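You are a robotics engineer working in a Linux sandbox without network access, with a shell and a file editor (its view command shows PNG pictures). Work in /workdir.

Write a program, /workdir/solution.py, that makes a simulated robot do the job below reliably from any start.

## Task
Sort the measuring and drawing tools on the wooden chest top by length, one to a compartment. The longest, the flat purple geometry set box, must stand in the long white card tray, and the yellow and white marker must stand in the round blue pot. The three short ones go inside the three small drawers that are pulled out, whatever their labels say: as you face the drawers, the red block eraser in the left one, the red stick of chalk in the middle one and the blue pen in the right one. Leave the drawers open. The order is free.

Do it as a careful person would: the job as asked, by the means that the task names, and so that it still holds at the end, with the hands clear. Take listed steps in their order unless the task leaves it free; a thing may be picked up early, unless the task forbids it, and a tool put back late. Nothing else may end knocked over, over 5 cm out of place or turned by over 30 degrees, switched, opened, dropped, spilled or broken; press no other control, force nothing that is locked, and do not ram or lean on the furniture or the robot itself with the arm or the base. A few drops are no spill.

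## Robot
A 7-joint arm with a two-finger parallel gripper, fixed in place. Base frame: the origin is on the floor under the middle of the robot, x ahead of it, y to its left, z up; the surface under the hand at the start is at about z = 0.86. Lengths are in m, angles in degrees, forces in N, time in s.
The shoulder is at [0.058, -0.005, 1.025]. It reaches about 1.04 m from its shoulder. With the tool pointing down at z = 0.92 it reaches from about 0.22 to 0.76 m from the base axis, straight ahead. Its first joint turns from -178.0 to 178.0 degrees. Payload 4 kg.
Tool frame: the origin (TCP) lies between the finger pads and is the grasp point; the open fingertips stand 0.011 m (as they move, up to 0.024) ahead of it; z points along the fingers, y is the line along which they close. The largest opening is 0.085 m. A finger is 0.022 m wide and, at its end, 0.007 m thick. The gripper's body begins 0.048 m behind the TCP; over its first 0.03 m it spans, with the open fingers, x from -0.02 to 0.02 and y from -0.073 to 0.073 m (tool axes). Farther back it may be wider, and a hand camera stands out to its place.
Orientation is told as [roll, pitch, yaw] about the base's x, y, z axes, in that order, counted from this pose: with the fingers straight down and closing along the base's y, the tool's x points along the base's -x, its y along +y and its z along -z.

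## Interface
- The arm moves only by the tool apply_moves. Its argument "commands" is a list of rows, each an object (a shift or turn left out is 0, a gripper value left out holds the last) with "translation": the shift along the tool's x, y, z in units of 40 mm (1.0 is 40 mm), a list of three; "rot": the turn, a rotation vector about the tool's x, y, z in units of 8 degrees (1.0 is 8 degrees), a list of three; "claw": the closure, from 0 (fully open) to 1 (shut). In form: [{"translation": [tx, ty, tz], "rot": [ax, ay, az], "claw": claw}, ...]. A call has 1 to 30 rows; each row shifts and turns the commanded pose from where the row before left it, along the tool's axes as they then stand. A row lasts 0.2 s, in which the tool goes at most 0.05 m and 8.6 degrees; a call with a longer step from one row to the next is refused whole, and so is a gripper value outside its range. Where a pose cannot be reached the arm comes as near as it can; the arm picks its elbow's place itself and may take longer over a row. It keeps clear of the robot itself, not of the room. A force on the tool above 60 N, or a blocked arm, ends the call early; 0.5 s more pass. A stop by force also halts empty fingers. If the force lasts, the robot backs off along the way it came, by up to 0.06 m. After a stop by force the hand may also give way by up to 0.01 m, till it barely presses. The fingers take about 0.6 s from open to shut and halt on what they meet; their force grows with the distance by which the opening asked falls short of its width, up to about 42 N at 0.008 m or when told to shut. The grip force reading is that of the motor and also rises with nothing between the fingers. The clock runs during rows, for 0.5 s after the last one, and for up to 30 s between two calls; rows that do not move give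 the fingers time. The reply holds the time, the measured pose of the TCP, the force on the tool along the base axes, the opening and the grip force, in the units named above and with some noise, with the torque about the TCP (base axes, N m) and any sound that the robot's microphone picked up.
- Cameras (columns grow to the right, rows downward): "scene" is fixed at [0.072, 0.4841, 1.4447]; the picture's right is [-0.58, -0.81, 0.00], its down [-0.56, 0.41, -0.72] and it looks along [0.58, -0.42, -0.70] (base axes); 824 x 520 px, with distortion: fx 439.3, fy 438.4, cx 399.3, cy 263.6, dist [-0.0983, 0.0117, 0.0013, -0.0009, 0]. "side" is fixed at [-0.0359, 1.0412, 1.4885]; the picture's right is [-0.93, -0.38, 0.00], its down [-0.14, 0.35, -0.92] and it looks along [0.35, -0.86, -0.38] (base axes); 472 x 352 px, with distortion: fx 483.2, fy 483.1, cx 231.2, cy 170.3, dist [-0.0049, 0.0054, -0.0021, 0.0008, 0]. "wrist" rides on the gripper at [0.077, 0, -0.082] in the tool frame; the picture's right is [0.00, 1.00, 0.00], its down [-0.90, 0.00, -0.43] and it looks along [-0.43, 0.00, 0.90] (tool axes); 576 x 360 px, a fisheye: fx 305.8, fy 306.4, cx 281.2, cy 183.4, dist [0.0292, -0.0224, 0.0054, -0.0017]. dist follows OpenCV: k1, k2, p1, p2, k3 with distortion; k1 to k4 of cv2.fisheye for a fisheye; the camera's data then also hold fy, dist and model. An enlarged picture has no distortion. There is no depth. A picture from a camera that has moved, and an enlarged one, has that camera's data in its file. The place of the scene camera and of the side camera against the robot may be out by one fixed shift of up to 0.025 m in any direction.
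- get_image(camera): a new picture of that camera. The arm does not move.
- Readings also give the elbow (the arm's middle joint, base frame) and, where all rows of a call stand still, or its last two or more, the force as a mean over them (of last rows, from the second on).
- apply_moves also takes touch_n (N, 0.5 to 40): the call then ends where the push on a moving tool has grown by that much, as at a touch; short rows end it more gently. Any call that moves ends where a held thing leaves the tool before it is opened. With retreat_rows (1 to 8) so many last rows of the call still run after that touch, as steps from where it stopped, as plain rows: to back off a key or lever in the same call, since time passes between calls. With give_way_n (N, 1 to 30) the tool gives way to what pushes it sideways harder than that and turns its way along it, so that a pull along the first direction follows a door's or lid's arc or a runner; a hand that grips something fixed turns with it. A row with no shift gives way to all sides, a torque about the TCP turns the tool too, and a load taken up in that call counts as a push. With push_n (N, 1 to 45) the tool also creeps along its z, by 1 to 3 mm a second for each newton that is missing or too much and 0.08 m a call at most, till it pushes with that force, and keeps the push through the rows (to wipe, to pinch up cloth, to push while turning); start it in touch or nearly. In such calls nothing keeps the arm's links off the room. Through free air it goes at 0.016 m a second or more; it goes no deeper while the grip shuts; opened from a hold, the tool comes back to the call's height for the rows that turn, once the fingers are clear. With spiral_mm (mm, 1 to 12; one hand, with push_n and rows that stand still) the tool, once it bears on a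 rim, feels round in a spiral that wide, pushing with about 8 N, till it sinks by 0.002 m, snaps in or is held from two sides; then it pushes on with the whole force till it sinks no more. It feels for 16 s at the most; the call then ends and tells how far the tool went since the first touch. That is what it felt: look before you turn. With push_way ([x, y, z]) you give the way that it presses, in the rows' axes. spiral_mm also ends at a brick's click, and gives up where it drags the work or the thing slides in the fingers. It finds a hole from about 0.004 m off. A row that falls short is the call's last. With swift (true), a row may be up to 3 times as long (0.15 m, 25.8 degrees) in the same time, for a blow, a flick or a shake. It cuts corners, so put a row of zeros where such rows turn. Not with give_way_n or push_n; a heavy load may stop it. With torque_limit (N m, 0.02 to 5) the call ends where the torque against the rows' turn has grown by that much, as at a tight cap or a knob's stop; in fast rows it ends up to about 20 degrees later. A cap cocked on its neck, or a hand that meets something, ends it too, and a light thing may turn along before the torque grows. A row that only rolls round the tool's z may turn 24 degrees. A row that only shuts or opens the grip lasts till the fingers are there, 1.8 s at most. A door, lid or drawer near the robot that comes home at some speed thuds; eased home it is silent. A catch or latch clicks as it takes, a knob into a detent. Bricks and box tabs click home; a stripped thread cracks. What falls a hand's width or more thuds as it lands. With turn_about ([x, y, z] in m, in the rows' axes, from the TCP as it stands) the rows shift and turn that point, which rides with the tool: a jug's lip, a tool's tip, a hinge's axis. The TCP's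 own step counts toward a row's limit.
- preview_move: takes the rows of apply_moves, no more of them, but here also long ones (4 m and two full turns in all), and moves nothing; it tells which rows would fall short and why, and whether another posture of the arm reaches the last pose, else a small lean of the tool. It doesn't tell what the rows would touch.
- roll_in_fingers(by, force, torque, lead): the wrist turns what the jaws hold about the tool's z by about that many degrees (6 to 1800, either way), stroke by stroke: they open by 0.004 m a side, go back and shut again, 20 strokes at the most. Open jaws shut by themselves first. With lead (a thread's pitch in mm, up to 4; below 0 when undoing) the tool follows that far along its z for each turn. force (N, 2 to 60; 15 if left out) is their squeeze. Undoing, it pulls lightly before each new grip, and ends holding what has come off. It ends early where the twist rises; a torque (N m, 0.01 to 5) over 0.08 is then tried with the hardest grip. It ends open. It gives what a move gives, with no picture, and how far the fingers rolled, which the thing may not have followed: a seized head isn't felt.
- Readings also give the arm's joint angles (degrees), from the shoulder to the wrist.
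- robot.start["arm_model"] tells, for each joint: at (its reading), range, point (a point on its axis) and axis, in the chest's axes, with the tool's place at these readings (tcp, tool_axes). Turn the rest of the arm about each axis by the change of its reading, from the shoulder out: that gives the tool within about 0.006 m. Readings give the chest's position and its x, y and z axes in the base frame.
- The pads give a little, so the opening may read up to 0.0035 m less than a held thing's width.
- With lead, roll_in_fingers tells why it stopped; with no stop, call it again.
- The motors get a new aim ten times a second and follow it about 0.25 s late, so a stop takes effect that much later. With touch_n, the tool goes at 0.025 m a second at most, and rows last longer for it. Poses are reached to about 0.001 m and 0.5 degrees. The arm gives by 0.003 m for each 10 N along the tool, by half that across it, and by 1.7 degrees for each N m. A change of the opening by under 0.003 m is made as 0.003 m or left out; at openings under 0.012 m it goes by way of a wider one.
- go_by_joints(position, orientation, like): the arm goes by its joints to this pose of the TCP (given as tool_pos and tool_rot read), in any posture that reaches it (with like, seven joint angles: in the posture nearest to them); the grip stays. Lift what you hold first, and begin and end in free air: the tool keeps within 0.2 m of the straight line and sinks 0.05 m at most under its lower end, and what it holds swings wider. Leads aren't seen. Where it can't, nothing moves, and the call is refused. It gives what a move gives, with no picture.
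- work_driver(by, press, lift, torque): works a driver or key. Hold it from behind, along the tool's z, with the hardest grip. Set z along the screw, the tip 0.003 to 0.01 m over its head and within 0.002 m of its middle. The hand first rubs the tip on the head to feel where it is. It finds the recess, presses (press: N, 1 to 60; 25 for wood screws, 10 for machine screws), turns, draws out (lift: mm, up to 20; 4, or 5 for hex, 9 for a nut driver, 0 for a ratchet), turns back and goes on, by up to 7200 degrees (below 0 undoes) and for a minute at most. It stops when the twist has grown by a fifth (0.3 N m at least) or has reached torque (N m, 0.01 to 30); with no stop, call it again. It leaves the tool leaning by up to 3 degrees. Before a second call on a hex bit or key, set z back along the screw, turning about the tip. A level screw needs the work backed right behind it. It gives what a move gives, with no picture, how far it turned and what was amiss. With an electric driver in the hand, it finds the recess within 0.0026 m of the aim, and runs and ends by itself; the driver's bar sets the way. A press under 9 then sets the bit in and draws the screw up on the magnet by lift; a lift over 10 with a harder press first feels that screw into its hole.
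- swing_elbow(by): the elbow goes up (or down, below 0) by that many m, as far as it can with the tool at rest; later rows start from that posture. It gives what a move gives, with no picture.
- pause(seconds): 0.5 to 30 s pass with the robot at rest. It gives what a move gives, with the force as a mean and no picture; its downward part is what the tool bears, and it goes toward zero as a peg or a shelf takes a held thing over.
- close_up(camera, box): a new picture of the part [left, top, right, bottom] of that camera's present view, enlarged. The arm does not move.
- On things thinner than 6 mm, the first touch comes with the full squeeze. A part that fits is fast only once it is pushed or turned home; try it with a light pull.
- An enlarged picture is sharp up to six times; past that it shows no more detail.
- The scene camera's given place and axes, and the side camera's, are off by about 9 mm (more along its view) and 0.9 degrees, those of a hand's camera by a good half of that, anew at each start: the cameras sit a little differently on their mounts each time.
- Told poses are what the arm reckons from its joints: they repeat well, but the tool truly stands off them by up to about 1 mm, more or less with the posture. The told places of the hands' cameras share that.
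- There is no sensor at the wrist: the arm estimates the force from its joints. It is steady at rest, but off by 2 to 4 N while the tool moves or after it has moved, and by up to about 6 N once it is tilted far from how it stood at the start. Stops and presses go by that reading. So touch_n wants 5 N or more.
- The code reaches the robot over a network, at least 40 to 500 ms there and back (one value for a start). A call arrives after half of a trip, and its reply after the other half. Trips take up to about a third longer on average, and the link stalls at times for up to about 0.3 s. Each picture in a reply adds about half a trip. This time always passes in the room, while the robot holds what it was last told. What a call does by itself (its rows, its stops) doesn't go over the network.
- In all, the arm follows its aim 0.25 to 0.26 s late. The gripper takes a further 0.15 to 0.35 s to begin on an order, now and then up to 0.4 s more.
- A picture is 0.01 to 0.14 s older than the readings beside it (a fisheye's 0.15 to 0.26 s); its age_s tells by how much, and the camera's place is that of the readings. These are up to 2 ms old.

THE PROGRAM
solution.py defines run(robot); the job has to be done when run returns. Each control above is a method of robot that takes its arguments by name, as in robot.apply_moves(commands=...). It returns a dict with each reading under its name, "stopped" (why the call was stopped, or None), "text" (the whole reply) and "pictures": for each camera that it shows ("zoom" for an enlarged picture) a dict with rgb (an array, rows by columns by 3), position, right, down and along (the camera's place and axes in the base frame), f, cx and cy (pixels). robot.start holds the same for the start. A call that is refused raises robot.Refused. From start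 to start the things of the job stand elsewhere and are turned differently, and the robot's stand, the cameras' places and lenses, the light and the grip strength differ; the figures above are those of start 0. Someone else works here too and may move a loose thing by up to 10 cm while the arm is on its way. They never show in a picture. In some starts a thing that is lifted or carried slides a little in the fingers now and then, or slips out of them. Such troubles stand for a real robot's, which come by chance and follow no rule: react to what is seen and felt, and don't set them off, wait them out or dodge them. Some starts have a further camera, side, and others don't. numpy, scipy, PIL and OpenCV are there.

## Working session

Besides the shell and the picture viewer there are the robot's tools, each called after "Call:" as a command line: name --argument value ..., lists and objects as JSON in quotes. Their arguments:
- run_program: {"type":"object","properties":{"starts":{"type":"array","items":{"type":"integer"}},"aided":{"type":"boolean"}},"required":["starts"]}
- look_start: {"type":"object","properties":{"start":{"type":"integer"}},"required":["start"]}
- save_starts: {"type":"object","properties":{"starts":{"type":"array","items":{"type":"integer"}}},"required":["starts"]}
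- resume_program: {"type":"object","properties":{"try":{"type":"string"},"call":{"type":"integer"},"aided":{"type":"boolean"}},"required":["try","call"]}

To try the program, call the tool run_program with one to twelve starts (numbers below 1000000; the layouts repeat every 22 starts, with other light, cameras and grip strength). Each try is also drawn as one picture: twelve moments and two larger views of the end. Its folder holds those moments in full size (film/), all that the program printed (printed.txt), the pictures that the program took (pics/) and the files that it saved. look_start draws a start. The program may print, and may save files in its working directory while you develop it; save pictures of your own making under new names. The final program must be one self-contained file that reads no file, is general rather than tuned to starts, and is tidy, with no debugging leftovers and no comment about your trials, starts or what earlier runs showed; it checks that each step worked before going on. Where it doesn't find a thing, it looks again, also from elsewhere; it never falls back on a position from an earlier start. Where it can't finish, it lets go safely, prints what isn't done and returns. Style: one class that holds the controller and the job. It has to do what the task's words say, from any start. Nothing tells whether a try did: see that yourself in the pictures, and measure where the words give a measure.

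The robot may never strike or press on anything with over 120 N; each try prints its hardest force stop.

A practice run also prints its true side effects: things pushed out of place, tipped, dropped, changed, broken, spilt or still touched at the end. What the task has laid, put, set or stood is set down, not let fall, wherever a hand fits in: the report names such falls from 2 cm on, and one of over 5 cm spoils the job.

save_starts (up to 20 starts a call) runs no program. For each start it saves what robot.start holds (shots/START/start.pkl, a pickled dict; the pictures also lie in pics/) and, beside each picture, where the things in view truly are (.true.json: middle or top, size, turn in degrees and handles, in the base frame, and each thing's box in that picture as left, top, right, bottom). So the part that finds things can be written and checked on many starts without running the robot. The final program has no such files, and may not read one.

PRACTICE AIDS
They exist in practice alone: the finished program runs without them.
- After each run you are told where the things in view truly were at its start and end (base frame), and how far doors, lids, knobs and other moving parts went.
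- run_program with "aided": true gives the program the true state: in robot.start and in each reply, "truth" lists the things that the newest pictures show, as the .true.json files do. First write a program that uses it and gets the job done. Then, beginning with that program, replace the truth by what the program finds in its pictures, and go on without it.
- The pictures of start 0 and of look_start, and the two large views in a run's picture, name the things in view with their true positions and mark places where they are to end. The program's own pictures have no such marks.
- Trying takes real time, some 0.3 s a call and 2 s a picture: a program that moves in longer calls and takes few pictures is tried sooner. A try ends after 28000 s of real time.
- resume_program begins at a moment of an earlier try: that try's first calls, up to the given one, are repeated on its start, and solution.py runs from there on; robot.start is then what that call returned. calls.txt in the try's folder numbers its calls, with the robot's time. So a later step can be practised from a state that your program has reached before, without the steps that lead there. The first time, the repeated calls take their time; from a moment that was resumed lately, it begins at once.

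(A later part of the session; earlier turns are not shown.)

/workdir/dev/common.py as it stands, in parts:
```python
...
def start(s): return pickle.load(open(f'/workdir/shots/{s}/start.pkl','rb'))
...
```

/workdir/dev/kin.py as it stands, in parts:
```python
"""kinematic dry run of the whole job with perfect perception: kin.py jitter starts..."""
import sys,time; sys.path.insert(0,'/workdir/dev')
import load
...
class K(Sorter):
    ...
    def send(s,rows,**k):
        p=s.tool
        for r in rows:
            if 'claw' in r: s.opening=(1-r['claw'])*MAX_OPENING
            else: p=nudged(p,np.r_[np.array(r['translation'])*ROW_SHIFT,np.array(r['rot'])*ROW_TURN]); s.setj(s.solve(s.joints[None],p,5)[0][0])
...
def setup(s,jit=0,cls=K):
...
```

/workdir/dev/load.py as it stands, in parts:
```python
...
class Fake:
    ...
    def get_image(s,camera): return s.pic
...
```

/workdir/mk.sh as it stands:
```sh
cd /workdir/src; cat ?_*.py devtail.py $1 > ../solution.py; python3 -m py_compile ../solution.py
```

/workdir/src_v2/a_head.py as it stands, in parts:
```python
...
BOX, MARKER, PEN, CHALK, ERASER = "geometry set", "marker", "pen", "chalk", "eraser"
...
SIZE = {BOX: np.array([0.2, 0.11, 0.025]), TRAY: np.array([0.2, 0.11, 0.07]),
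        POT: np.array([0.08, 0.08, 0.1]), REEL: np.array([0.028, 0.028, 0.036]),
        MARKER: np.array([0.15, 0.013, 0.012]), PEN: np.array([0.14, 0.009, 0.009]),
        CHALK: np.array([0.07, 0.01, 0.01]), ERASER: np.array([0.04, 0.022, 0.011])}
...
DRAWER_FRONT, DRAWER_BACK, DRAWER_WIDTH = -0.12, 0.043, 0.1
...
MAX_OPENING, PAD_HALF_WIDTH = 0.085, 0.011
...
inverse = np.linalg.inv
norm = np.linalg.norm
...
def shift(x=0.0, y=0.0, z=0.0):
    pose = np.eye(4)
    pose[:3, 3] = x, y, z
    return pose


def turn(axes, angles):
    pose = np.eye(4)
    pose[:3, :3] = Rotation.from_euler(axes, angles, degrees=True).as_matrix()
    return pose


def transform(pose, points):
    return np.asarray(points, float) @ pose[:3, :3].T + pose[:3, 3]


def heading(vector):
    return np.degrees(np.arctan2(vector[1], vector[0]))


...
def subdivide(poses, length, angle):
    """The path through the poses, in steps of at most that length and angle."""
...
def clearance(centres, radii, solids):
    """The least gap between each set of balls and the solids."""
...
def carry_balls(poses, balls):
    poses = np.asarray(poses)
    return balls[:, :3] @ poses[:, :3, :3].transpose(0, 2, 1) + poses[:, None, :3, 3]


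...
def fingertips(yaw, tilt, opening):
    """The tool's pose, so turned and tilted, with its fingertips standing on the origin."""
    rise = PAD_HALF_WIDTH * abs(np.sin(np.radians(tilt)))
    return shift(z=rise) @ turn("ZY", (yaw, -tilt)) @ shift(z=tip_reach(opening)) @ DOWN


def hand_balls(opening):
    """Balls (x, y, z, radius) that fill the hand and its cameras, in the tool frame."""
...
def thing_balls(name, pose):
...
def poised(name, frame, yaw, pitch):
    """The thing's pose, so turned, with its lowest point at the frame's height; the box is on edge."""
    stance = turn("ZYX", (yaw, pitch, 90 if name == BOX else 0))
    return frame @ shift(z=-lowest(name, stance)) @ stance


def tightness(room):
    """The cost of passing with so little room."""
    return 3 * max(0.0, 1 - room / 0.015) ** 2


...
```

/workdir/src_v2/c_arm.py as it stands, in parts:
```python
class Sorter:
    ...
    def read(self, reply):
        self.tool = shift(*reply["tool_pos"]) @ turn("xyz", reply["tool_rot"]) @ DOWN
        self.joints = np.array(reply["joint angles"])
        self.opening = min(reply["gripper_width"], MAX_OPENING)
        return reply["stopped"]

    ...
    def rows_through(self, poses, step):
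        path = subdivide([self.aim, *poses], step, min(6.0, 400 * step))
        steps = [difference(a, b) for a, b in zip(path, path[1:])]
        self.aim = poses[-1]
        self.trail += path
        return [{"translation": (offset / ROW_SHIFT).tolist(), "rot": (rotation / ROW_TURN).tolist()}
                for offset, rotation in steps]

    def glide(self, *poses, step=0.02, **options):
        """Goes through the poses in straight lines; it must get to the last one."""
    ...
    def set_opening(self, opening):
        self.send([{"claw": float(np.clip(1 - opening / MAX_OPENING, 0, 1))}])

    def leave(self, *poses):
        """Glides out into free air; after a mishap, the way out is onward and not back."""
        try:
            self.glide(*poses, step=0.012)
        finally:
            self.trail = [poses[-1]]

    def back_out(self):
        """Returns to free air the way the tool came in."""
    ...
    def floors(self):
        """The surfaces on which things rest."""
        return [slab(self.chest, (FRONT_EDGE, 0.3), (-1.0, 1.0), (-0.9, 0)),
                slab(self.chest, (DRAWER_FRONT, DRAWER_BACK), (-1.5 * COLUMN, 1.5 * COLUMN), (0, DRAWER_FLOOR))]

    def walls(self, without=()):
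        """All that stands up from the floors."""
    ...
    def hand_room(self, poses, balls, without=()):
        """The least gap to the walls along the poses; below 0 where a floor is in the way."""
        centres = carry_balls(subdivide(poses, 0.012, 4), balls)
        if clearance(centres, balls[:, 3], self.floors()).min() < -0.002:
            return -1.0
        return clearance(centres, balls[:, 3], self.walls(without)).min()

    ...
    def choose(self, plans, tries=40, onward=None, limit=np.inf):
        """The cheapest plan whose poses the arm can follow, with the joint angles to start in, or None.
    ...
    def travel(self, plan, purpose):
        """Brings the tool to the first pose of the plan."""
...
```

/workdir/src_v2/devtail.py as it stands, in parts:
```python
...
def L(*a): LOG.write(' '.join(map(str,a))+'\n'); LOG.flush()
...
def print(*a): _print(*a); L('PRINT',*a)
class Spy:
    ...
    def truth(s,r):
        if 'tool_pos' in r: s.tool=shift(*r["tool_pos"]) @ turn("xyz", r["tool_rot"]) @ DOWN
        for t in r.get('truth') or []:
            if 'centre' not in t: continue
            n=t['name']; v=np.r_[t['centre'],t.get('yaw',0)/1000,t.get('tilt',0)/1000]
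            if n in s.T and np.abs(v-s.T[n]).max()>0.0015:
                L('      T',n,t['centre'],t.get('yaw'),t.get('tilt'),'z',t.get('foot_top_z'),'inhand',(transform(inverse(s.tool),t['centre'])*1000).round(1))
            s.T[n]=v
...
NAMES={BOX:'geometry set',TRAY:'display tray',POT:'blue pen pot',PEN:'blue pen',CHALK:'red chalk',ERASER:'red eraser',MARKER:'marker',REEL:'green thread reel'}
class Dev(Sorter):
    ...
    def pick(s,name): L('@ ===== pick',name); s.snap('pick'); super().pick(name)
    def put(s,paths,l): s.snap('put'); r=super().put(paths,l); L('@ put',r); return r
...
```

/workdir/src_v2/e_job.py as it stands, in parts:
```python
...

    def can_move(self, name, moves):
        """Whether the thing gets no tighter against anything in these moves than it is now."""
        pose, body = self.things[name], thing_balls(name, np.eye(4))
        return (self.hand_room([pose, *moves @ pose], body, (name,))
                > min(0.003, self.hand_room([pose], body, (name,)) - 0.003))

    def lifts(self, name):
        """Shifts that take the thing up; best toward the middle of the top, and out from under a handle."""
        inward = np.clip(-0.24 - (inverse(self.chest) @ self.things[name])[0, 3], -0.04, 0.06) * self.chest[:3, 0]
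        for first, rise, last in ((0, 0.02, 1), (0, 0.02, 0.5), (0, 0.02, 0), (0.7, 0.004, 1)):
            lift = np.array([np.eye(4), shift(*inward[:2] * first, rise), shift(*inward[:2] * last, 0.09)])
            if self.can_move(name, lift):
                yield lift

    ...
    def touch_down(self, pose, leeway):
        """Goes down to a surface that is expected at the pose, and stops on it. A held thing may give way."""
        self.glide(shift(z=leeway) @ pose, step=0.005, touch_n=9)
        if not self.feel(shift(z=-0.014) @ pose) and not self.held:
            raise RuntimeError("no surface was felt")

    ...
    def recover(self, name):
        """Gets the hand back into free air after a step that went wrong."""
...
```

```bash
cd /workdir && cat > dev/embed.py <<'E'
"""prints the true layout of some starts, for practice harnesses"""
import sys; sys.path.insert(0,'/workdir/dev')
from kin import *
out={}
for s in map(int,sys.argv[1:]):
    S=setup(s); out[s]=(start(s)['joint angles'],start(s)['tool_pos'],S.chest.tolist(),{n:p.tolist() for n,p in S.things.items()})
print('LAYOUT=',repr({k:(list(map(float,v[0])),list(map(float,v[1])),*v[2:]) for k,v in out.items()}))
print('''
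def primed(robot,cls=None):
    k=min(LAYOUT,key=lambda k:np.abs(np.array(LAYOUT[k][0])-robot.start['joint angles']).max())
    robot=Spy(robot); s=robot.S=(cls or Dev)(robot); robot.truth(robot.start); s.k=k
    s.chest=np.array(LAYOUT[k][2]); s.things={n:np.array(p) for n,p in LAYOUT[k][3].items()}
    return s
def true_pose(s,name):
    s.robot.get_image(camera='wrist'); t=s.robot.T[NAMES[name]]
    return shift(*t[:3])@turn('z',t[3]*1000-90)
''')
E
python dev/embed.py 5 13 > /tmp/lay.py; cat > src/t8.py <<'E'
def run(robot):
    s=primed(robot)
    for name in (CHALK,PEN,MARKER,ERASER):
        for ang,opening,inset,force in ((90,0,0.007,6),(90,0.03,0.007,6),(90,0,0.007,12),(45,0,0.007,6),(25,0,0.007,6),(0,0,0.007,6))[:2 if name==ERASER else 6]:
            p=s.things[name]; plans=[]
            if name==ERASER: opening=min(opening,0.015)
            for flip in (0,180):
                f=shift(*p[:3,3])@turn('z',heading(p[:3,0])+90+flip)   # x points to the supposed wall
                for sg,hand in itertools.product((-1,1),((0,12),(180,-12))):
                    press=f@shift(-inset,0,SIZE[name][2]/2-0.0037)@fingertips(*hand,opening)
                    d=f[:3,:3]@np.array([-np.sin(np.radians(ang)),sg*np.cos(np.radians(ang)),0])*0.035
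                    poses=[shift(z=0.06)@press,press,shift(*d)@press,shift(*d[:2],0.08)@press]
                    e=transform(inverse(s.chest),p[:3,3]+d)
                    room=min(s.hand_room(poses,hand_balls(opening),(name,)),s.hand_room([shift(*d)@p],thing_balls(name,np.eye(4)),(name,)))
                    if room>0.002 and e[0]>-0.33: plans.append(SimpleNamespace(poses=poses,cost=tightness(room/3)+10*abs(e[0]+0.25),d=d,f=f))
            try:
                plan=s.choose(plans); s.travel(plan,'drag'); s.set_opening(opening); s.touch_down(plan.poses[1],0.006)
                z=s.tool[2,3]-plan.poses[1][2,3]; q0=true_pose(s,name)
                s.send(s.rows_through([shift(*plan.d)@s.aim],0.003),push_n=force,push_way=(-s.aim[2,:3]).tolist())
                z2=s.tool[2,3]-plan.poses[1][2,3]
                s.trail=[shift(z=0.08)@s.tool]; s.back_out(); s.set_opening(0.06); q=s.things[name]=true_pose(s,name)
                R=plan.f[:3,:3].T; L('RES',name,ang,opening,force,'z %.1f %.1f'%(z*1000,z2*1000),'want',(R@plan.d*1000).round()[:2],'at touch',(R@(q0-p)[:3,3]*1000).round()[:2],'got',(R@(q-p)[:3,3]*1000).round()[:2],'turn %.0f'%((heading(q[:3,0])-heading(p[:3,0])+90)%180-90))
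            except RuntimeError as e: L('RES',name,ang,e); s.back_out(); s.things[name]=true_pose(s,name)
E
sh mk.sh "/tmp/lay.py t8.py"
```

```text
(no output)
```

Call:
run_program --starts '[5,13]' --aided true

```text
start 5: the program ran to its end; ended at 354 s after 180 calls; force stops 0; side effects: none; picture: runs/033_start5/film.png
truly, at the start (base frame, m): geometry set middle [0.587, -0.049, 0.872], turned 45.0 degrees; display tray middle [0.699, 0.108, 0.895], turned -50.0 degrees; red chalk middle [0.448, 0.178, 0.865], turned 44.0 degrees; red pompom drawer top [0.508, 0.392, 0.871], turned -45.0 degrees; red eraser middle [0.329, 0.343, 0.865], turned 32.0 degrees; red eraser drawer top [0.42, 0.48, 0.871], turned -45.0 degrees; marker middle [0.206, 0.385, 0.866], turned 31.0 degrees; blue pen pot middle [0.165, 0.56, 0.91], turned -52.0 degrees; blue pen middle [0.313, 0.245, 0.864], turned 28.0 degrees; red chalk drawer top [0.597, 0.304, 0.871], turned -45.0 degrees; pink pompom drawer middle [0.577, 0.461, 1.188], slid to 0.0 (shut 0.0, open 0.12); pink chalk drawer middle [0.666, 0.373, 1.188], slid to 0.0 (shut 0.0, open 0.12); white pompom drawer middle [0.577, 0.461, 1.263], slid to 0.0 (shut 0.0, open 0.12); yellow pompom drawer middle [0.577, 0.461, 1.113], slid to 0.0 (shut 0.0, open 0.12); white chalk drawer middle [0.666, 0.373, 1.263], slid to 0.0 (shut 0.0, open 0.12); yellow chalk drawer middle [0.666, 0.373, 1.113], slid to 0.0 (shut 0.0, open 0.12)
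truly, at the end (base frame, m): geometry set middle [0.587, -0.049, 0.872], turned 45.0 degrees; display tray middle [0.699, 0.108, 0.895], turned -50.0 degrees; red chalk middle [0.465, 0.145, 0.865], turned 44.0 degrees; red pompom drawer top [0.508, 0.392, 0.871], turned -45.0 degrees; red eraser middle [0.311, 0.333, 0.871], turned 108.0 degrees; red eraser drawer top [0.42, 0.48, 0.871], turned -45.0 degrees; marker middle [0.2, 0.402, 0.866], turned 31.0 degrees; blue pen pot middle [0.165, 0.56, 0.91], turned -52.0 degrees; blue pen middle [0.314, 0.225, 0.864], turned 28.0 degrees; red chalk drawer top [0.597, 0.304, 0.871], turned -45.0 degrees; red eraser drawer middle [0.404, 0.465, 0.888], slid to 0.12 (shut 0.0, open 0.12); red pompom drawer middle [0.493, 0.376, 0.888], slid to 0.12 (shut 0.0, open 0.12); red chalk drawer middle [0.581, 0.288, 0.888], slid to 0.12 (shut 0.0, open 0.12); blue eraser drawer middle [0.489, 0.549, 0.963], slid to 0.0 (shut 0.0, open 0.12); green eraser drawer middle [0.489, 0.549, 1.038], slid to 0.0 (shut 0.0, open 0.12); blue pompom drawer middle [0.577, 0.461, 0.963], slid to 0.0 (shut 0.0, open 0.12)
truly, parts that move: pink pompom drawer slides from 0 (shut) to 120 (open) mm: 0 at the start, 0 to 0 on the way, 0 at the end; pink chalk drawer slides from 0 (shut) to 120 (open) mm: 0 at the start, 0 to 0 on the way, 0 at the end; white pompom drawer slides from 0 (shut) to 120 (open) mm: 0 at the start, 0 to 0 on the way, 0 at the end; yellow pompom drawer slides from 0 (shut) to 120 (open) mm: 0 at the start, 0 to 0 on the way, 0 at the end; white chalk drawer slides from 0 (shut) to 120 (open) mm: 0 at the start, 0 to 0 on the way, 0 at the end; yellow chalk drawer slides from 0 (shut) to 120 (open) mm: 0 at the start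, 0 to 0 on the way, 0 at the end; red chalk drawer slides from 0 (shut) to 120 (open) mm: 120 at the start, 120 to 120 on the way, 120 at the end; red pompom drawer slides from 0 (shut) to 120 (open) mm: 120 at the start, 120 to 120 on the way, 120 at the end

start 13: the program ran to its end; ended at 339 s after 180 calls; force stops 0; side effects: none; picture: runs/033_start13/film.png
truly, at the start (base frame, m): geometry set middle [0.552, -0.014, 0.872], turned 45.0 degrees; display tray middle [0.648, 0.128, 0.895], turned 118.0 degrees; red chalk middle [0.393, 0.224, 0.865], turned 50.0 degrees; red pompom drawer top [0.473, 0.427, 0.871], turned -45.0 degrees; red eraser middle [0.317, 0.317, 0.865], turned -68.0 degrees; red eraser drawer top [0.385, 0.516, 0.871], turned -45.0 degrees; marker middle [0.14, 0.454, 0.866], turned 30.0 degrees; blue pen pot middle [0.187, 0.568, 0.91], turned -40.0 degrees; blue pen middle [0.281, 0.209, 0.864], turned 25.0 degrees; red chalk drawer top [0.561, 0.339, 0.871], turned -45.0 degrees; red chalk drawer middle [0.546, 0.323, 0.888], slid to 0.12 (shut 0.0, open 0.12); pink magnet drawer middle [0.719, 0.32, 1.188], slid to 0.0 (shut 0.0, open 0.12); yellow magnet drawer middle [0.719, 0.32, 1.113], slid to 0.0 (shut 0.0, open 0.12); pink chalk drawer middle [0.63, 0.408, 1.188], slid to 0.0 (shut 0.0, open 0.12); yellow chalk drawer middle [0.63, 0.408, 1.113], slid to 0.0 (shut 0.0, open 0.12)
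truly, at the end (base frame, m): geometry set middle [0.552, -0.014, 0.872], turned 45.0 degrees; display tray middle [0.648, 0.128, 0.895], turned 118.0 degrees; red chalk middle [0.431, 0.276, 0.865], turned -135.0 degrees; red eraser middle [0.324, 0.297, 0.865], turned 112.0 degrees; marker middle [0.106, 0.476, 0.866], turned 30.0 degrees; blue pen pot middle [0.187, 0.568, 0.91], turned -40.0 degrees; blue pen middle [0.274, 0.226, 0.864], turned -159.0 degrees; red pompom drawer middle [0.457, 0.412, 0.888], slid to 0.12 (shut 0.0, open 0.12); red chalk drawer middle [0.546, 0.323, 0.888], slid to 0.12 (shut 0.0, open 0.12); red eraser drawer middle [0.369, 0.5, 0.888], slid to 0.12 (shut 0.0, open 0.12); blue pompom drawer middle [0.542, 0.496, 0.963], slid to 0.0 (shut 0.0, open 0.12); green pompom drawer middle [0.542, 0.496, 1.038], slid to 0.0 (shut 0.0, open 0.12); blue chalk drawer middle [0.63, 0.408, 0.963], slid to 0.0 (shut 0.0, open 0.12); green chalk drawer middle [0.63, 0.408, 1.038], slid to 0.0 (shut 0.0, open 0.12); blue eraser drawer middle [0.454, 0.585, 0.963], slid to 0.0 (shut 0.0, open 0.12); yellow pompom drawer middle [0.542, 0.496, 1.113], slid to 0.0 (shut 0.0, open 0.12)
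truly, parts that move: red chalk drawer slides from 0 (shut) to 120 (open) mm: 120 at the start, 120 to 120 on the way, 120 at the end; pink magnet drawer slides from 0 (shut) to 120 (open) mm: 0 at the start, 0 to 0 on the way, 0 at the end; yellow magnet drawer slides from 0 (shut) to 120 (open) mm: 0 at the start, 0 to 0 on the way, 0 at the end; pink chalk drawer slides from 0 (shut) to 120 (open) mm: 0 at the start, 0 to 0 on the way, 0 at the end; yellow chalk drawer slides from 0 (shut) to 120 (open) mm: 0 at the start, 0 to 0 on the way, 0 at the end; red pompom drawer slides from 0 (shut) to 120 (open) mm: 120 at the start, 120 to 120 on the way, 120 at the end; red eraser drawer slides from 0 (shut) to 120 (open) mm: 120 at the start, 120 to 120 on the way, 120 at the end; blue chalk drawer slides from 0 (shut) to 120 (open) mm: 0 at the start, 0 to 0 on the way, 0 at the end
```

```bash
cd /workdir && grep -h RES runs/033_start5/log.txt runs/033_start13/log.txt | cut -c5-
```

```text
chalk 90 0 6 z -0.4 -6.4 want [-35.   0.] at touch [0. 0.] got [-4. -0.] turn 0
chalk 90 0.03 6 z -0.6 -6.6 want [-35.   0.] at touch [0. 0.] got [-4. -0.] turn -1
chalk 90 0 12 z -0.7 -6.3 want [-35.  -0.] at touch [0. 0.] got [-8.  0.] turn 1
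chalk 45 0 6 z -0.7 -6.5 want [-25. -25.] at touch [ 1. -1.] got [ 4. -3.] turn 0
chalk 25 0 6 z -0.5 -6.6 want [-15. -32.] at touch [0. 0.] got [ -2. -12.] turn 0
chalk 0 0 6 z -0.7 -1.2 want [ -0. -35.] at touch [1. 1.] got [  3. -21.] turn 0
pen 90 0 6 z 0.1 -5.4 want [-35.  -0.] at touch [0. 1.] got [-4.  1.] turn 0
pen 90 0.03 6 z 0.5 -4.9 want [-35.   0.] at touch [0. 0.] got [0. 0.] turn 0
pen 90 0 12 z 0.3 -4.7 want [-35.  -0.] at touch [0. 0.] got [-2.  1.] turn 0
pen 45 0 6 z 0.4 -4.8 want [-25.  25.] at touch [ 1. -0.] got [ 2. -0.] turn 0
pen 25 0 6 z 0.3 -4.8 want [-15.  32.] at touch [0. 0.] got [1. 3.] turn 0
pen 0 0 6 z 0.1 -0.1 want [-0. 35.] at touch [0. 0.] got [ 3. 16.] turn 0
marker 90 0 6 z 1.1 -8.5 want [-35.   0.] at touch [0. 0.] got [ 1. -1.] turn 0
marker 90 0.03 6 z 1.2 -8.4 want [-35.   0.] at touch [0. 0.] got [0. 0.] turn 0
marker 90 0 12 z 1.1 -8.3 want [-35.   0.] at touch [ 1. -1.] got [-2.  0.] turn 0
marker 45 0 6 z 1.0 -8.3 want [-25.  25.] at touch [0. 0.] got [2. 3.] turn 0
marker 25 0 6 z 1.4 -5.5 want [-15.  32.] at touch [0. 0.] got [0. 2.] turn 0
marker 0 0 6 z 0.9 0.3 want [ 0. 35.] at touch [0. 0.] got [ 3. 13.] turn 0
eraser 90 0 6 z 2.1 -5.6 want [-35.  -0.] at touch [0. 0.] got [-4.  0.] turn 0
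eraser 90 0.015 6 z 2.9 -5.1 want [-35.  -0.] at touch [0. 0.] got [-16.   1.] turn 76
chalk 90 0 6 z -5.7 -5.6 want [-35.  -0.] at touch [63. -6.] got [63. -6.] turn -6
chalk 90 0.03 6 z 0.1 -5.6 want [-35.   0.] at touch [ 1. -1.] got [-7. -0.] turn -1
chalk 90 0 12 z -0.2 -5.5 want [-35.  -0.] at touch [ 1. -1.] got [-4. -1.] turn 0
chalk 45 0 6 z -0.0 -5.6 want [-25. -25.] at touch [1. 0.] got [ 2. -3.] turn 2
chalk 25 0 6 z 0.1 -5.5 want [-15. -32.] at touch [0. 0.] got [ 4. -7.] turn 0
chalk 0 0 6 z 0.2 -0.8 want [ 0. 35.] at touch [1. 1.] got [ 5. 21.] turn 0
pen 90 0 6 z 0.6 -4.7 want [-35.   0.] at touch [0. 0.] got [-5.  0.] turn 0
pen 90 0.03 6 z 1.2 -4.4 want [-35.  -0.] at touch [0. 0.] got [-6.  1.] turn 0
pen 90 0 12 z 1.3 -4.3 want [-35.  -0.] at touch [0. 0.] got [9. 0.] turn -4
pen 45 0 6 z 1.1 -4.2 want [-25.  25.] at touch [0. 0.] got [-0.  2.] turn 0
pen 25 0 6 z 1.0 -4.3 want [-15.  32.] at touch [0. 1.] got [1. 9.] turn 0
pen 0 0 6 z 1.1 0.6 want [ -0. -35.] at touch [0. 0.] got [  2. -31.] turn 0
marker 90 0 6 z 2.3 -7.2 want [-35.   0.] at touch [0. 0.] got [-10.   0.] turn 0
marker 90 0.03 6 z 2.2 -7.3 want [-35.  -0.] at touch [0. 0.] got [-12.  -0.] turn 0
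marker 90 0 12 z 2.2 -7.3 want [-35.  -0.] at touch [0. 0.] got [-4. -0.] turn 0
marker 45 0 6 z 2.0 -7.4 want [-25.  25.] at touch [0. 0.] got [2. 6.] turn 0
marker 25 0 6 z 1.9 -7.2 want [-15.  32.] at touch [0. 0.] got [2. 6.] turn 0
marker 0 0 6 z 2.4 1.8 want [-0. 35.] at touch [0. 0.] got [ 3. 25.] turn 0
eraser 90 0 6 z 3.0 -6.7 want [-35.  -0.] at touch [0. 0.] got [-12.   0.] turn -3
eraser 90 0.015 6 z 7.2 -10.1 want [-35.  -0.] at touch [0. 0.] got [-9.  0.] turn 3
```

```bash
cd /workdir && cat > src/plant.py <<'E'
class Truthful(Dev):
    def confirm(s,name):
        p=true_pose(s,name)
        if norm(p[:3,3]-s.things[name][:3,3])>0.008: s.things[name]=p; raise RuntimeError('moved')
        return s.things[name]
    def look(s): return None
def plant(s,name,gap,y,yaw=90):
    """lays the thing before the drawers and pushes it up to that gap from their fronts"""
    cls=s.__class__; s.__class__=Truthful
    try:
        for _ in range(4):
            try:
                s.unsure.clear()
                if not s.held: s.pick(name)
                s.unsure.clear()
                paths=[]
                for x,f,pitch in itertools.product((-0.18,-0.19,-0.2),(0,180),(0,10,-10,20)):
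                    end=poised(name,s.chest@shift(x,y),yaw+f,pitch); paths.append(([shift(z=0.08)@end,end],abs(pitch)/5-10*x))
                assert s.put(paths,0.016); break
            except RuntimeError as e: L('plant',e); s.recover(name); s.things[name]=true_pose(s,name)
        p=s.things[name]=true_pose(s,name); s.unsure.clear(); c=inverse(s.chest)@p
        f=s.chest@shift(*c[:2,3])@turn('z',yaw-90); half=SIZE[name][0]/2*abs(np.cos(np.radians(yaw)))+SIZE[name][1]/2
        d=s.chest[:3,0]*(DRAWER_FRONT-gap-half-c[0,3]); plans=[]
        for o,dy,hand in itertools.product((0.06,0.04,0.02,0),np.arange(-0.4,0.41,0.1)*SIZE[name][0],((0,13),(180,-13))):
            if abs(dy)+o/2>SIZE[name][0]/2-0.004: continue
            t=f@shift(-SIZE[name][1]/2-0.0107,dy,0.001)@fingertips(*hand,o); b=shift(*f[:3,0]*-0.01)
            poses=[shift(z=0.08)@b@t,b@t,shift(*d)@t,b@b@shift(*d)@t,shift(z=0.09)@b@b@shift(*d)@t]
            if s.hand_room(poses,hand_balls(o),(name,))>0.001: plans.append(SimpleNamespace(poses=poses,o=o,cost=60*max(0,abs(dy)-o/2+0.01)-10*o))
        plan=s.choose(plans); s.travel(plan,'plant'); s.set_opening(plan.o); s.glide(plan.poses[1],step=0.006); s.glide(plan.poses[2],step=0.002); s.leave(*plan.poses[3:]); s.set_opening(MAX_OPENING)
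        s.things[name]=true_pose(s,name); L('RES planted',name,where(s,name))
    finally: s.__class__=cls
def where(s,name,p=None):
    c=inverse(s.chest)@(s.things[name] if p is None else p); e=transform(c,[(k*SIZE[name][0]/2,0,0) for k in (-1,1)])
    return 'ends(off wall,y) '+' '.join('(%.0f,%.0f)'%((DRAWER_FRONT-x)*1000,y*1000) for x,y,z in e)
E
python dev/embed.py 5 13 > /tmp/lay.py; cat > src/t9.py <<'E'
def run(robot):
    s=primed(robot)
    for name,y,side,swerve in {5:((CHALK,-0.1,1,60),(CHALK,-0.1,1,45),(ERASER,0.08,-1,60),(PEN,0.0,1,60),(PEN,0.0,-1,60),(PEN,0.0,1,45),(PEN,0.0,-1,45)),
                               13:((MARKER,0.135,-1,60),(MARKER,0.135,-1,45),(MARKER,0.1,1,60),(CHALK,-0.1,1,70),(CHALK,-0.1,1,55))}[s.k]:
        try:
            if name==PEN:
                for other,yy in ((CHALK,-0.2),(ERASER,0.3)):
                    if (inverse(s.chest)@s.things[other])[0,3]>-0.19:
                        s.__class__=Truthful; s.unsure.clear(); s.pick(other); s.unsure.clear()
                        s.put([([shift(z=0.08)@e,e],0) for e in (poised(other,s.chest@shift(x,yy+d),a,0) for a in range(0,360,45) for x in (-0.22,-0.3) for d in (0,0.05))],0.016); s.things[other]=true_pose(s,other); s.__class__=Dev
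            plant(s,name,0.0,y); c=inverse(s.chest)@s.things[name]
            ax=c[:3,0]*np.sign(c[1,0])*side; f=s.chest@shift(*(c[:3,3]+ax*SIZE[name][0]/2)[:2])@turn('z',heading(ax)-90*side); plans=[]
            off=(inverse(s.chest)@f)[0,3]-DRAWER_FRONT
            for hand in ((0,12),(180,-12)):
                t=f@shift(min(0,-off-0.0107-0.0015),side*0.007,0.001)@fingertips(*hand,0); b=shift(*f[:3,1]*side*0.006); i=shift(*f[:3,1]*-side*(0.008 if name==PEN else 0.003))
                m=shift(*(f[:3,:3]@[-np.sin(np.radians(swerve)),-side*np.cos(np.radians(swerve)),0])*0.05)
                poses=[shift(*f[:2,0]*-0.02,0.08)@b@t,b@t,i@t,m@i@t,shift(z=0.09)@b@m@t]
                plans.append(SimpleNamespace(poses=poses,cost=0)); room=s.hand_room(poses,hand_balls(0),(name,))
            plan=s.choose(plans); s.travel(plan,'plough'); s.set_opening(0); s.glide(*plan.poses[1:4],step=0.004,touch_n=9); s.leave(plan.poses[4]); s.set_opening(MAX_OPENING)
            s.things[name]=true_pose(s,name); L('RES plough',name,side,swerve,'room %.1f'%(room*1000),where(s,name))
        except Exception as e: L('RES',name,repr(e)); s.back_out(); s.things[name]=true_pose(s,name)
E
sh mk.sh "/tmp/lay.py plant.py t9.py"
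```

```text
(no output)
```

Call:
run_program --starts '[5,13]' --aided true

```text
start 5: the program ran to its end; ended at 332 s after 156 calls; force stops 0; side effects: none; picture: runs/034_start5/film.png
truly, at the start (base frame, m): geometry set middle [0.587, -0.049, 0.872], turned 45.0 degrees; display tray middle [0.699, 0.108, 0.895], turned -50.0 degrees; red chalk middle [0.448, 0.178, 0.865], turned 44.0 degrees; red pompom drawer top [0.508, 0.392, 0.871], turned -45.0 degrees; red eraser middle [0.329, 0.343, 0.865], turned 32.0 degrees; red eraser drawer top [0.42, 0.48, 0.871], turned -45.0 degrees; marker middle [0.206, 0.385, 0.866], turned 31.0 degrees; blue pen pot middle [0.165, 0.56, 0.91], turned -52.0 degrees; blue pen middle [0.313, 0.245, 0.864], turned 28.0 degrees; red chalk drawer top [0.597, 0.304, 0.871], turned -45.0 degrees; pink pompom drawer middle [0.577, 0.461, 1.188], slid to 0.0 (shut 0.0, open 0.12); pink chalk drawer middle [0.666, 0.373, 1.188], slid to 0.0 (shut 0.0, open 0.12); white pompom drawer middle [0.577, 0.461, 1.263], slid to 0.0 (shut 0.0, open 0.12); yellow pompom drawer middle [0.577, 0.461, 1.113], slid to 0.0 (shut 0.0, open 0.12); white chalk drawer middle [0.666, 0.373, 1.263], slid to 0.0 (shut 0.0, open 0.12); yellow chalk drawer middle [0.666, 0.373, 1.113], slid to 0.0 (shut 0.0, open 0.12)
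truly, at the end (base frame, m): geometry set middle [0.587, -0.049, 0.872], turned 45.0 degrees; display tray middle [0.699, 0.108, 0.895], turned -50.0 degrees; red chalk middle [0.522, 0.25, 0.865], turned 46.0 degrees; red eraser middle [0.372, 0.39, 0.865], turned 39.0 degrees; marker middle [0.206, 0.385, 0.866], turned 31.0 degrees; blue pen pot middle [0.165, 0.56, 0.91], turned -52.0 degrees; blue pen middle [0.313, 0.245, 0.864], turned 28.0 degrees; red chalk drawer middle [0.581, 0.288, 0.888], slid to 0.1198 (shut 0.0, open 0.12); red pompom drawer middle [0.493, 0.376, 0.888], slid to 0.12 (shut 0.0, open 0.12); blue chalk drawer middle [0.666, 0.373, 0.963], slid to 0.0 (shut 0.0, open 0.12); green chalk drawer middle [0.666, 0.373, 1.038], slid to 0.0 (shut 0.0, open 0.12); blue pompom drawer middle [0.577, 0.461, 0.963], slid to 0.0 (shut 0.0, open 0.12); red eraser drawer middle [0.405, 0.465, 0.888], slid to 0.1193 (shut 0.0, open 0.12); blue magnet drawer middle [0.754, 0.284, 0.963], slid to 0.0 (shut 0.0, open 0.12); green pompom drawer middle [0.577, 0.461, 1.038], slid to 0.0 (shut 0.0, open 0.12); red magnet drawer middle [0.754, 0.284, 0.888], slid to 0.0 (shut 0.0, open 0.12)
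truly, parts that move: pink pompom drawer slides from 0 (shut) to 120 (open) mm: 0 at the start, 0 to 0 on the way, 0 at the end; pink chalk drawer slides from 0 (shut) to 120 (open) mm: 0 at the start, 0 to 0 on the way, 0 at the end; white pompom drawer slides from 0 (shut) to 120 (open) mm: 0 at the start, 0 to 0 on the way, 0 at the end; yellow pompom drawer slides from 0 (shut) to 120 (open) mm: 0 at the start, 0 to 0 on the way, 0 at the end; white chalk drawer slides from 0 (shut) to 120 (open) mm: 0 at the start, 0 to 0 on the way, 0 at the end; yellow chalk drawer slides from 0 (shut) to 120 (open) mm: 0 at the start, 0 to 0 on the way, 0 at the end; red chalk drawer slides from 0 (shut) to 120 (open) mm: 120 at the start, 119.8 to 120 on the way, 119.8 at the end; red pompom drawer slides from 0 (shut) to 120 (open) mm: 120 at the start, 120 to 120 on the way, 120 at the end

start 13: the program ran to its end; ended at 453 s after 209 calls; force stops 0; side effects: none; picture: runs/034_start13/film.png
truly, at the start (base frame, m): geometry set middle [0.552, -0.014, 0.872], turned 45.0 degrees; display tray middle [0.648, 0.128, 0.895], turned 118.0 degrees; red chalk middle [0.393, 0.224, 0.865], turned 50.0 degrees; red pompom drawer top [0.473, 0.427, 0.871], turned -45.0 degrees; red eraser middle [0.317, 0.317, 0.865], turned -68.0 degrees; red eraser drawer top [0.385, 0.516, 0.871], turned -45.0 degrees; marker middle [0.14, 0.454, 0.866], turned 30.0 degrees; blue pen pot middle [0.187, 0.568, 0.91], turned -40.0 degrees; blue pen middle [0.281, 0.209, 0.864], turned 25.0 degrees; red chalk drawer top [0.561, 0.339, 0.871], turned -45.0 degrees; red chalk drawer middle [0.546, 0.323, 0.888], slid to 0.12 (shut 0.0, open 0.12); pink magnet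 drawer middle [0.719, 0.32, 1.188], slid to 0.0 (shut 0.0, open 0.12); yellow magnet drawer middle [0.719, 0.32, 1.113], slid to 0.0 (shut 0.0, open 0.12); pink chalk drawer middle [0.63, 0.408, 1.188], slid to 0.0 (shut 0.0, open 0.12); yellow chalk drawer middle [0.63, 0.408, 1.113], slid to 0.0 (shut 0.0, open 0.12)
truly, at the end (base frame, m): geometry set middle [0.552, -0.014, 0.872], turned 45.0 degrees; display tray middle [0.71, 0.061, 0.895], turned 117.0 degrees; red chalk middle [0.485, 0.279, 0.865], turned 33.0 degrees; red eraser middle [0.317, 0.317, 0.865], turned -68.0 degrees; marker middle [0.344, 0.425, 0.866], turned 45.0 degrees; blue pen pot middle [0.187, 0.568, 0.91], turned -40.0 degrees; blue pen middle [0.281, 0.209, 0.864], turned 25.0 degrees; red chalk drawer middle [0.548, 0.325, 0.888], slid to 0.1173 (shut 0.0, open 0.12); red pompom drawer middle [0.459, 0.413, 0.888], slid to 0.1174 (shut 0.0, open 0.12); blue chalk drawer middle [0.63, 0.408, 0.963], slid to 0.0 (shut 0.0, open 0.12); blue pompom drawer middle [0.542, 0.496, 0.963], slid to 0.0 (shut 0.0, open 0.12); green chalk drawer middle [0.63, 0.408, 1.038], slid to 0.0 (shut 0.0, open 0.12); green pompom drawer middle [0.542, 0.496, 1.038], slid to 0.0 (shut 0.0, open 0.12); yellow chalk drawer middle [0.63, 0.408, 1.113], slid to 0.0 (shut 0.0, open 0.12); yellow pompom drawer middle [0.542, 0.496, 1.113], slid to 0.0 (shut 0.0, open 0.12); blue magnet drawer middle [0.719, 0.32, 0.963], slid to 0.0 (shut 0.0, open 0.12)
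truly, parts that move: red chalk drawer slides from 0 (shut) to 120 (open) mm: 120 at the start, 117.3 to 120 on the way, 117.3 at the end; pink magnet drawer slides from 0 (shut) to 120 (open) mm: 0 at the start, 0 to 0 on the way, 0 at the end; yellow magnet drawer slides from 0 (shut) to 120 (open) mm: 0 at the start, 0 to 0 on the way, 0 at the end; pink chalk drawer slides from 0 (shut) to 120 (open) mm: 0 at the start, 0 to 0 on the way, 0 at the end; yellow chalk drawer slides from 0 (shut) to 120 (open) mm: 0 at the start, 0 to 0 on the way, 0 at the end; red pompom drawer slides from 0 (shut) to 120 (open) mm: 120 at the start, 117.4 to 120 on the way, 117.4 at the end; red eraser drawer slides from 0 (shut) to 120 (open) mm: 120 at the start, 33.3 to 120 on the way, 33.3 at the end; yellow pompom drawer slides from 0 (shut) to 120 (open) mm: 0 at the start, 0 to 0 on the way, 0 at the end
```

```bash
cd /workdir && grep -h "^RES\|^plant" runs/034_start5/log.txt runs/034_start13/log.txt
```

```text
RES planted chalk ends(off wall,y) (5,-75) (10,-145)
RES plough chalk 1 60 room 0.3 ends(off wall,y) (7,-81) (10,-151)
plant the chalk slipped out of the fingers
RES planted chalk ends(off wall,y) (6,-66) (7,-136)
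RES plough chalk 1 45 room 1.5 ends(off wall,y) (9,-77) (6,-147)
RES planted eraser ends(off wall,y) (10,100) (10,60)
RES plough eraser -1 60 room 1.8 ends(off wall,y) (10,115) (15,75)
RES pen RuntimeError('the fingers missed the chalk')
RES pen RuntimeError('the fingers missed the chalk')
RES pen RuntimeError('the fingers missed the chalk')
RES pen RuntimeError('the fingers missed the chalk')
RES planted marker ends(off wall,y) (10,212) (10,62)
RES plough marker -1 60 room 1.8 ends(off wall,y) (8,221) (10,71)
RES planted marker ends(off wall,y) (8,215) (8,65)
RES plough marker -1 45 room 1.8 ends(off wall,y) (7,231) (10,81)
RES planted marker ends(off wall,y) (8,175) (8,25)
RES plough marker 1 60 room 1.8 ends(off wall,y) (8,165) (8,15)
RES planted chalk ends(off wall,y) (5,-81) (26,-148)
RES plough chalk 1 70 room -1000.0 ends(off wall,y) (7,-86) (28,-153)
plant the fingers missed the chalk
plant the fingers missed the chalk
plant the fingers missed the chalk
plant the fingers missed the chalk
RES planted chalk ends(off wall,y) (2,-74) (19,-142)
RES plough chalk 1 55 room -1000.0 ends(off wall,y) (4,-79) (18,-147)
```

```bash
cd /workdir && grep -n "travel take or shift\|RES planted marker\|RES plough marker" runs/034_start13/log.txt | head; python - <<'E'
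import re
p='/workdir/src/e_job.py'; s=open(p).read()
old=s[s.index('    def can_move('):s.index('    def lifts(')]
new='''    def can_move(self, name, moves):
        """Whether the thing runs into nothing in these moves; it may slide along what it touches now."""
        pose, body = self.things[name], thing_balls(name, np.eye(4))
        centres = carry_balls(subdivide([pose, *moves @ pose], 0.006, 4), body)
        for solids in (self.floors(), self.walls((name,))):
            room = clearance(centres[:, :, None], body[:, 3:], solids)
            if (room < np.minimum(room[0] - 0.002, np.clip(room[0].min() - 0.003, -0.003, 0.003))).any():
                return False
        return True

'''
open(p,'w').write(s.replace(old,new))
E
cat > src/t9.py <<'E'
def run(robot):
    s=primed(robot)
    for name,y,side,mode in {5:((CHALK,-0.1,1,'roll'),(CHALK,-0.1,1,60),(CHALK,-0.1,1,'roll'),(ERASER,0.08,-1,60),(PEN,0.0,1,'roll'),(PEN,0.0,-1,55),(PEN,0.0,1,'roll'),(PEN,0.0,1,55)),
                               13:((MARKER,0.135,-1,'roll'),(MARKER,0.135,-1,55),(MARKER,0.135,-1,'roll'),(MARKER,0.1,1,60),(CHALK,-0.1,1,45),(CHALK,-0.1,1,'roll'))}[s.k]:
        try:
            if name==PEN:
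                for other,yy in ((CHALK,-0.2),(ERASER,0.3)):
                    if (inverse(s.chest)@s.things[other])[0,3]>-0.21:
                        s.__class__=Truthful
                        for _ in range(3):
                            if not s.held: s.things[other]=true_pose(s,other); s.unsure.clear(); s.pick(other)
                        s.unsure.clear()
                        s.put([([shift(z=0.08)@e,e],0) for e in (poised(other,s.chest@shift(x,yy+d),a,0) for a in range(0,360,45) for x in (-0.24,-0.3) for d in (0,0.05))],0.016); s.things[other]=true_pose(s,other); s.__class__=Dev
            if (inverse(s.chest)@s.things[name])[0,3]<-0.132: plant(s,name,0.0,y)
            c=inverse(s.chest)@s.things[name]; ax=c[:3,0]*np.sign(c[1,0])*side; r=SIZE[name][2]/2
            if mode=='roll':
                plans=[]
                for d,hand in itertools.product(np.arange(-0.4,0.41,0.1)*SIZE[name][0],((0,12),(180,-12))):
                    t=s.chest@shift(DRAWER_FRONT-0.0107-0.0015,c[1,3]+d,2*r-0.0037)@fingertips(*hand,0); poses=[t@shift(z=-0.07),t]
                    room=s.hand_room(poses,hand_balls(0),(name,))
                    if room>0.001: plans.append(SimpleNamespace(poses=poses,cost=20*abs(d)))
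                plan=s.choose(plans); s.travel(plan,'roll'); s.set_opening(0); out=-s.chest[:3,0]
                for k in range(5):
                    off=DRAWER_FRONT-(inverse(s.chest)@s.things[name])[0,3]; lap=min(off-0.0015,0.018); t=shift(*out[:2]*(off-0.0015-lap),(lap-0.004)*0.21)@plan.poses[1]
                    s.touch_down(t,0.005); z=s.tool[2,3]-t[2,3]; gain=lap-0.001
                    e=shift(*out[:2]*2*gain,-0.21*gain)@s.aim; s.glide(e,shift(z=0.009)@e,step=0.002)
                    s.things[name]=true_pose(s,name); L('RES   stroke z %.1f off %.1f lap %.1f ->'%(z*1000,off*1000,lap*1000),where(s,name))
                s.leave(shift(z=0.08)@s.aim); s.set_opening(MAX_OPENING); continue
            f=s.chest@shift(DRAWER_FRONT,(c[:3,3]+ax*SIZE[name][0]/2)[1]); plans=[]; o=0.06
            for hand,off in itertools.product(((0,15),(180,-15)),np.arange(0.009,0.018,0.0005)):
                t=f@shift(-off,side*0.002,0.001)@turn('z',-side*17)@shift(y=-side*o/2)@fingertips(*hand,o); b=shift(*f[:3,1]*side*0.004); i=shift(*f[:3,1]*-side*(0.008 if name==PEN else 0.005))
                m=shift(*(f[:3,:3]@[-np.sin(np.radians(mode)),-side*np.cos(np.radians(mode)),0])*0.05)
                poses=[shift(*f[:2,0]*-0.02,0.08)@b@t,b@t,i@t,m@i@t,shift(z=0.09)@b@m@t]; room=s.hand_room(poses,hand_balls(o),(name,))
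                if room>0.0005: plans.append(SimpleNamespace(poses=poses,cost=2000*off,off=off))
            plan=s.choose(plans); s.travel(plan,'plough'); s.set_opening(o); s.glide(*plan.poses[1:4],step=0.004,touch_n=9); s.leave(plan.poses[4]); s.set_opening(MAX_OPENING)
            s.things[name]=true_pose(s,name); L('RES plough',name,side,mode,'off %.1f'%(plan.off*1000),where(s,name))
        except Exception as e: L('RES',name,repr(e)); s.back_out(); s.things[name]=true_pose(s,name)
E
sh mk.sh "/tmp/lay.py plant.py t9.py"
```

```text
43:RES planted marker ends(off wall,y) (10,212) (10,62)
53:RES plough marker -1 60 room 1.8 ends(off wall,y) (8,221) (10,71)
100:RES planted marker ends(off wall,y) (8,215) (8,65)
110:RES plough marker -1 45 room 1.8 ends(off wall,y) (7,231) (10,81)
154:RES planted marker ends(off wall,y) (8,175) (8,25)
164:RES plough marker 1 60 room 1.8 ends(off wall,y) (8,165) (8,15)
```

Call:
run_program --starts '[5,13]' --aided true

```text
start 5: the program ran to its end; ended at 270 s after 138 calls; force stops 0; side effects: none; picture: runs/035_start5/film.png
truly, at the start (base frame, m): geometry set middle [0.587, -0.049, 0.872], turned 45.0 degrees; display tray middle [0.699, 0.108, 0.895], turned -50.0 degrees; red chalk middle [0.448, 0.178, 0.865], turned 44.0 degrees; red pompom drawer top [0.508, 0.392, 0.871], turned -45.0 degrees; red eraser middle [0.329, 0.343, 0.865], turned 32.0 degrees; red eraser drawer top [0.42, 0.48, 0.871], turned -45.0 degrees; marker middle [0.206, 0.385, 0.866], turned 31.0 degrees; blue pen pot middle [0.165, 0.56, 0.91], turned -52.0 degrees; blue pen middle [0.313, 0.245, 0.864], turned 28.0 degrees; red chalk drawer top [0.597, 0.304, 0.871], turned -45.0 degrees; pink pompom drawer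 middle [0.577, 0.461, 1.188], slid to 0.0 (shut 0.0, open 0.12); pink chalk drawer middle [0.666, 0.373, 1.188], slid to 0.0 (shut 0.0, open 0.12); white pompom drawer middle [0.577, 0.461, 1.263], slid to 0.0 (shut 0.0, open 0.12); yellow pompom drawer middle [0.577, 0.461, 1.113], slid to 0.0 (shut 0.0, open 0.12); white chalk drawer middle [0.666, 0.373, 1.263], slid to 0.0 (shut 0.0, open 0.12); yellow chalk drawer middle [0.666, 0.373, 1.113], slid to 0.0 (shut 0.0, open 0.12)
truly, at the end (base frame, m): geometry set middle [0.587, -0.049, 0.872], turned 45.0 degrees; display tray middle [0.699, 0.108, 0.895], turned -50.0 degrees; red chalk middle [0.529, 0.245, 0.865], turned 43.0 degrees; red eraser middle [0.363, 0.391, 0.865], turned 39.0 degrees; marker middle [0.206, 0.385, 0.866], turned 31.0 degrees; blue pen pot middle [0.165, 0.56, 0.91], turned -52.0 degrees; blue pen middle [0.313, 0.245, 0.864], turned 28.0 degrees; red chalk drawer middle [0.582, 0.289, 0.888], slid to 0.1181 (shut 0.0, open 0.12); red pompom drawer middle [0.494, 0.378, 0.888], slid to 0.1179 (shut 0.0, open 0.12); blue chalk drawer middle [0.666, 0.373, 0.963], slid to 0.0 (shut 0.0, open 0.12); green chalk drawer middle [0.666, 0.373, 1.038], slid to 0.0 (shut 0.0, open 0.12); red eraser drawer middle [0.404, 0.465, 0.888], slid to 0.12 (shut 0.0, open 0.12); blue pompom drawer middle [0.577, 0.461, 0.963], slid to 0.0 (shut 0.0, open 0.12); blue magnet drawer middle [0.754, 0.284, 0.963], slid to 0.0 (shut 0.0, open 0.12); red magnet drawer middle [0.754, 0.284, 0.888], slid to 0.0 (shut 0.0, open 0.12); green pompom drawer middle [0.577, 0.461, 1.038], slid to 0.0 (shut 0.0, open 0.12)
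truly, parts that move: pink pompom drawer slides from 0 (shut) to 120 (open) mm: 0 at the start, 0 to 0 on the way, 0 at the end; pink chalk drawer slides from 0 (shut) to 120 (open) mm: 0 at the start, 0 to 0 on the way, 0 at the end; white pompom drawer slides from 0 (shut) to 120 (open) mm: 0 at the start, 0 to 0 on the way, 0 at the end; yellow pompom drawer slides from 0 (shut) to 120 (open) mm: 0 at the start, 0 to 0 on the way, 0 at the end; white chalk drawer slides from 0 (shut) to 120 (open) mm: 0 at the start, 0 to 0 on the way, 0 at the end; yellow chalk drawer slides from 0 (shut) to 120 (open) mm: 0 at the start, 0 to 0 on the way, 0 at the end; red chalk drawer slides from 0 (shut) to 120 (open) mm: 120 at the start, 118.1 to 120 on the way, 118.1 at the end; red pompom drawer slides from 0 (shut) to 120 (open) mm: 120 at the start, 117.9 to 120 on the way, 117.9 at the end

start 13: the program ran to its end; ended at 336 s after 177 calls; force stops 0; side effects: none; picture: runs/035_start13/film.png
truly, at the start (base frame, m): geometry set middle [0.552, -0.014, 0.872], turned 45.0 degrees; display tray middle [0.648, 0.128, 0.895], turned 118.0 degrees; red chalk middle [0.393, 0.224, 0.865], turned 50.0 degrees; red pompom drawer top [0.473, 0.427, 0.871], turned -45.0 degrees; red eraser middle [0.317, 0.317, 0.865], turned -68.0 degrees; red eraser drawer top [0.385, 0.516, 0.871], turned -45.0 degrees; marker middle [0.14, 0.454, 0.866], turned 30.0 degrees; blue pen pot middle [0.187, 0.568, 0.91], turned -40.0 degrees; blue pen middle [0.281, 0.209, 0.864], turned 25.0 degrees; red chalk drawer top [0.561, 0.339, 0.871], turned -45.0 degrees; red chalk drawer middle [0.546, 0.323, 0.888], slid to 0.12 (shut 0.0, open 0.12); pink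 magnet drawer middle [0.719, 0.32, 1.188], slid to 0.0 (shut 0.0, open 0.12); yellow magnet drawer middle [0.719, 0.32, 1.113], slid to 0.0 (shut 0.0, open 0.12); pink chalk drawer middle [0.63, 0.408, 1.188], slid to 0.0 (shut 0.0, open 0.12); yellow chalk drawer middle [0.63, 0.408, 1.113], slid to 0.0 (shut 0.0, open 0.12)
truly, at the end (base frame, m): geometry set middle [0.552, -0.014, 0.872], turned 45.0 degrees; display tray middle [0.648, 0.128, 0.895], turned 118.0 degrees; red chalk middle [0.491, 0.273, 0.865], turned 33.0 degrees; red eraser middle [0.317, 0.317, 0.865], turned -68.0 degrees; marker middle [0.299, 0.468, 0.866], turned 43.0 degrees; blue pen pot middle [0.187, 0.568, 0.91], turned -40.0 degrees; blue pen middle [0.281, 0.209, 0.864], turned 25.0 degrees; red chalk drawer middle [0.546, 0.324, 0.888], slid to 0.119 (shut 0.0, open 0.12); red pompom drawer middle [0.457, 0.412, 0.888], slid to 0.1199 (shut 0.0, open 0.12); blue chalk drawer middle [0.63, 0.408, 0.963], slid to 0.0 (shut 0.0, open 0.12); green chalk drawer middle [0.63, 0.408, 1.038], slid to 0.0 (shut 0.0, open 0.12); blue magnet drawer middle [0.719, 0.32, 0.963], slid to 0.0 (shut 0.0, open 0.12); blue pompom drawer middle [0.542, 0.496, 0.963], slid to 0.0 (shut 0.0, open 0.12); green magnet drawer middle [0.719, 0.32, 1.038], slid to 0.0 (shut 0.0, open 0.12); yellow chalk drawer middle [0.63, 0.408, 1.113], slid to 0.0 (shut 0.0, open 0.12); green pompom drawer middle [0.542, 0.496, 1.038], slid to 0.0 (shut 0.0, open 0.12)
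truly, parts that move: red chalk drawer slides from 0 (shut) to 120 (open) mm: 120 at the start, 119 to 120 on the way, 119 at the end; pink magnet drawer slides from 0 (shut) to 120 (open) mm: 0 at the start, 0 to 0 on the way, 0 at the end; yellow magnet drawer slides from 0 (shut) to 120 (open) mm: 0 at the start, 0 to 0 on the way, 0 at the end; pink chalk drawer slides from 0 (shut) to 120 (open) mm: 0 at the start, 0 to 0 on the way, 0 at the end; yellow chalk drawer slides from 0 (shut) to 120 (open) mm: 0 at the start, 0 to 0 on the way, 0 at the end; red pompom drawer slides from 0 (shut) to 120 (open) mm: 120 at the start, 119.9 to 120 on the way, 119.9 at the end; red eraser drawer slides from 0 (shut) to 120 (open) mm: 120 at the start, 119.8 to 120 on the way, 119.8 at the end; yellow pompom drawer slides from 0 (shut) to 120 (open) mm: 0 at the start, 0 to 0 on the way, 0 at the end
```

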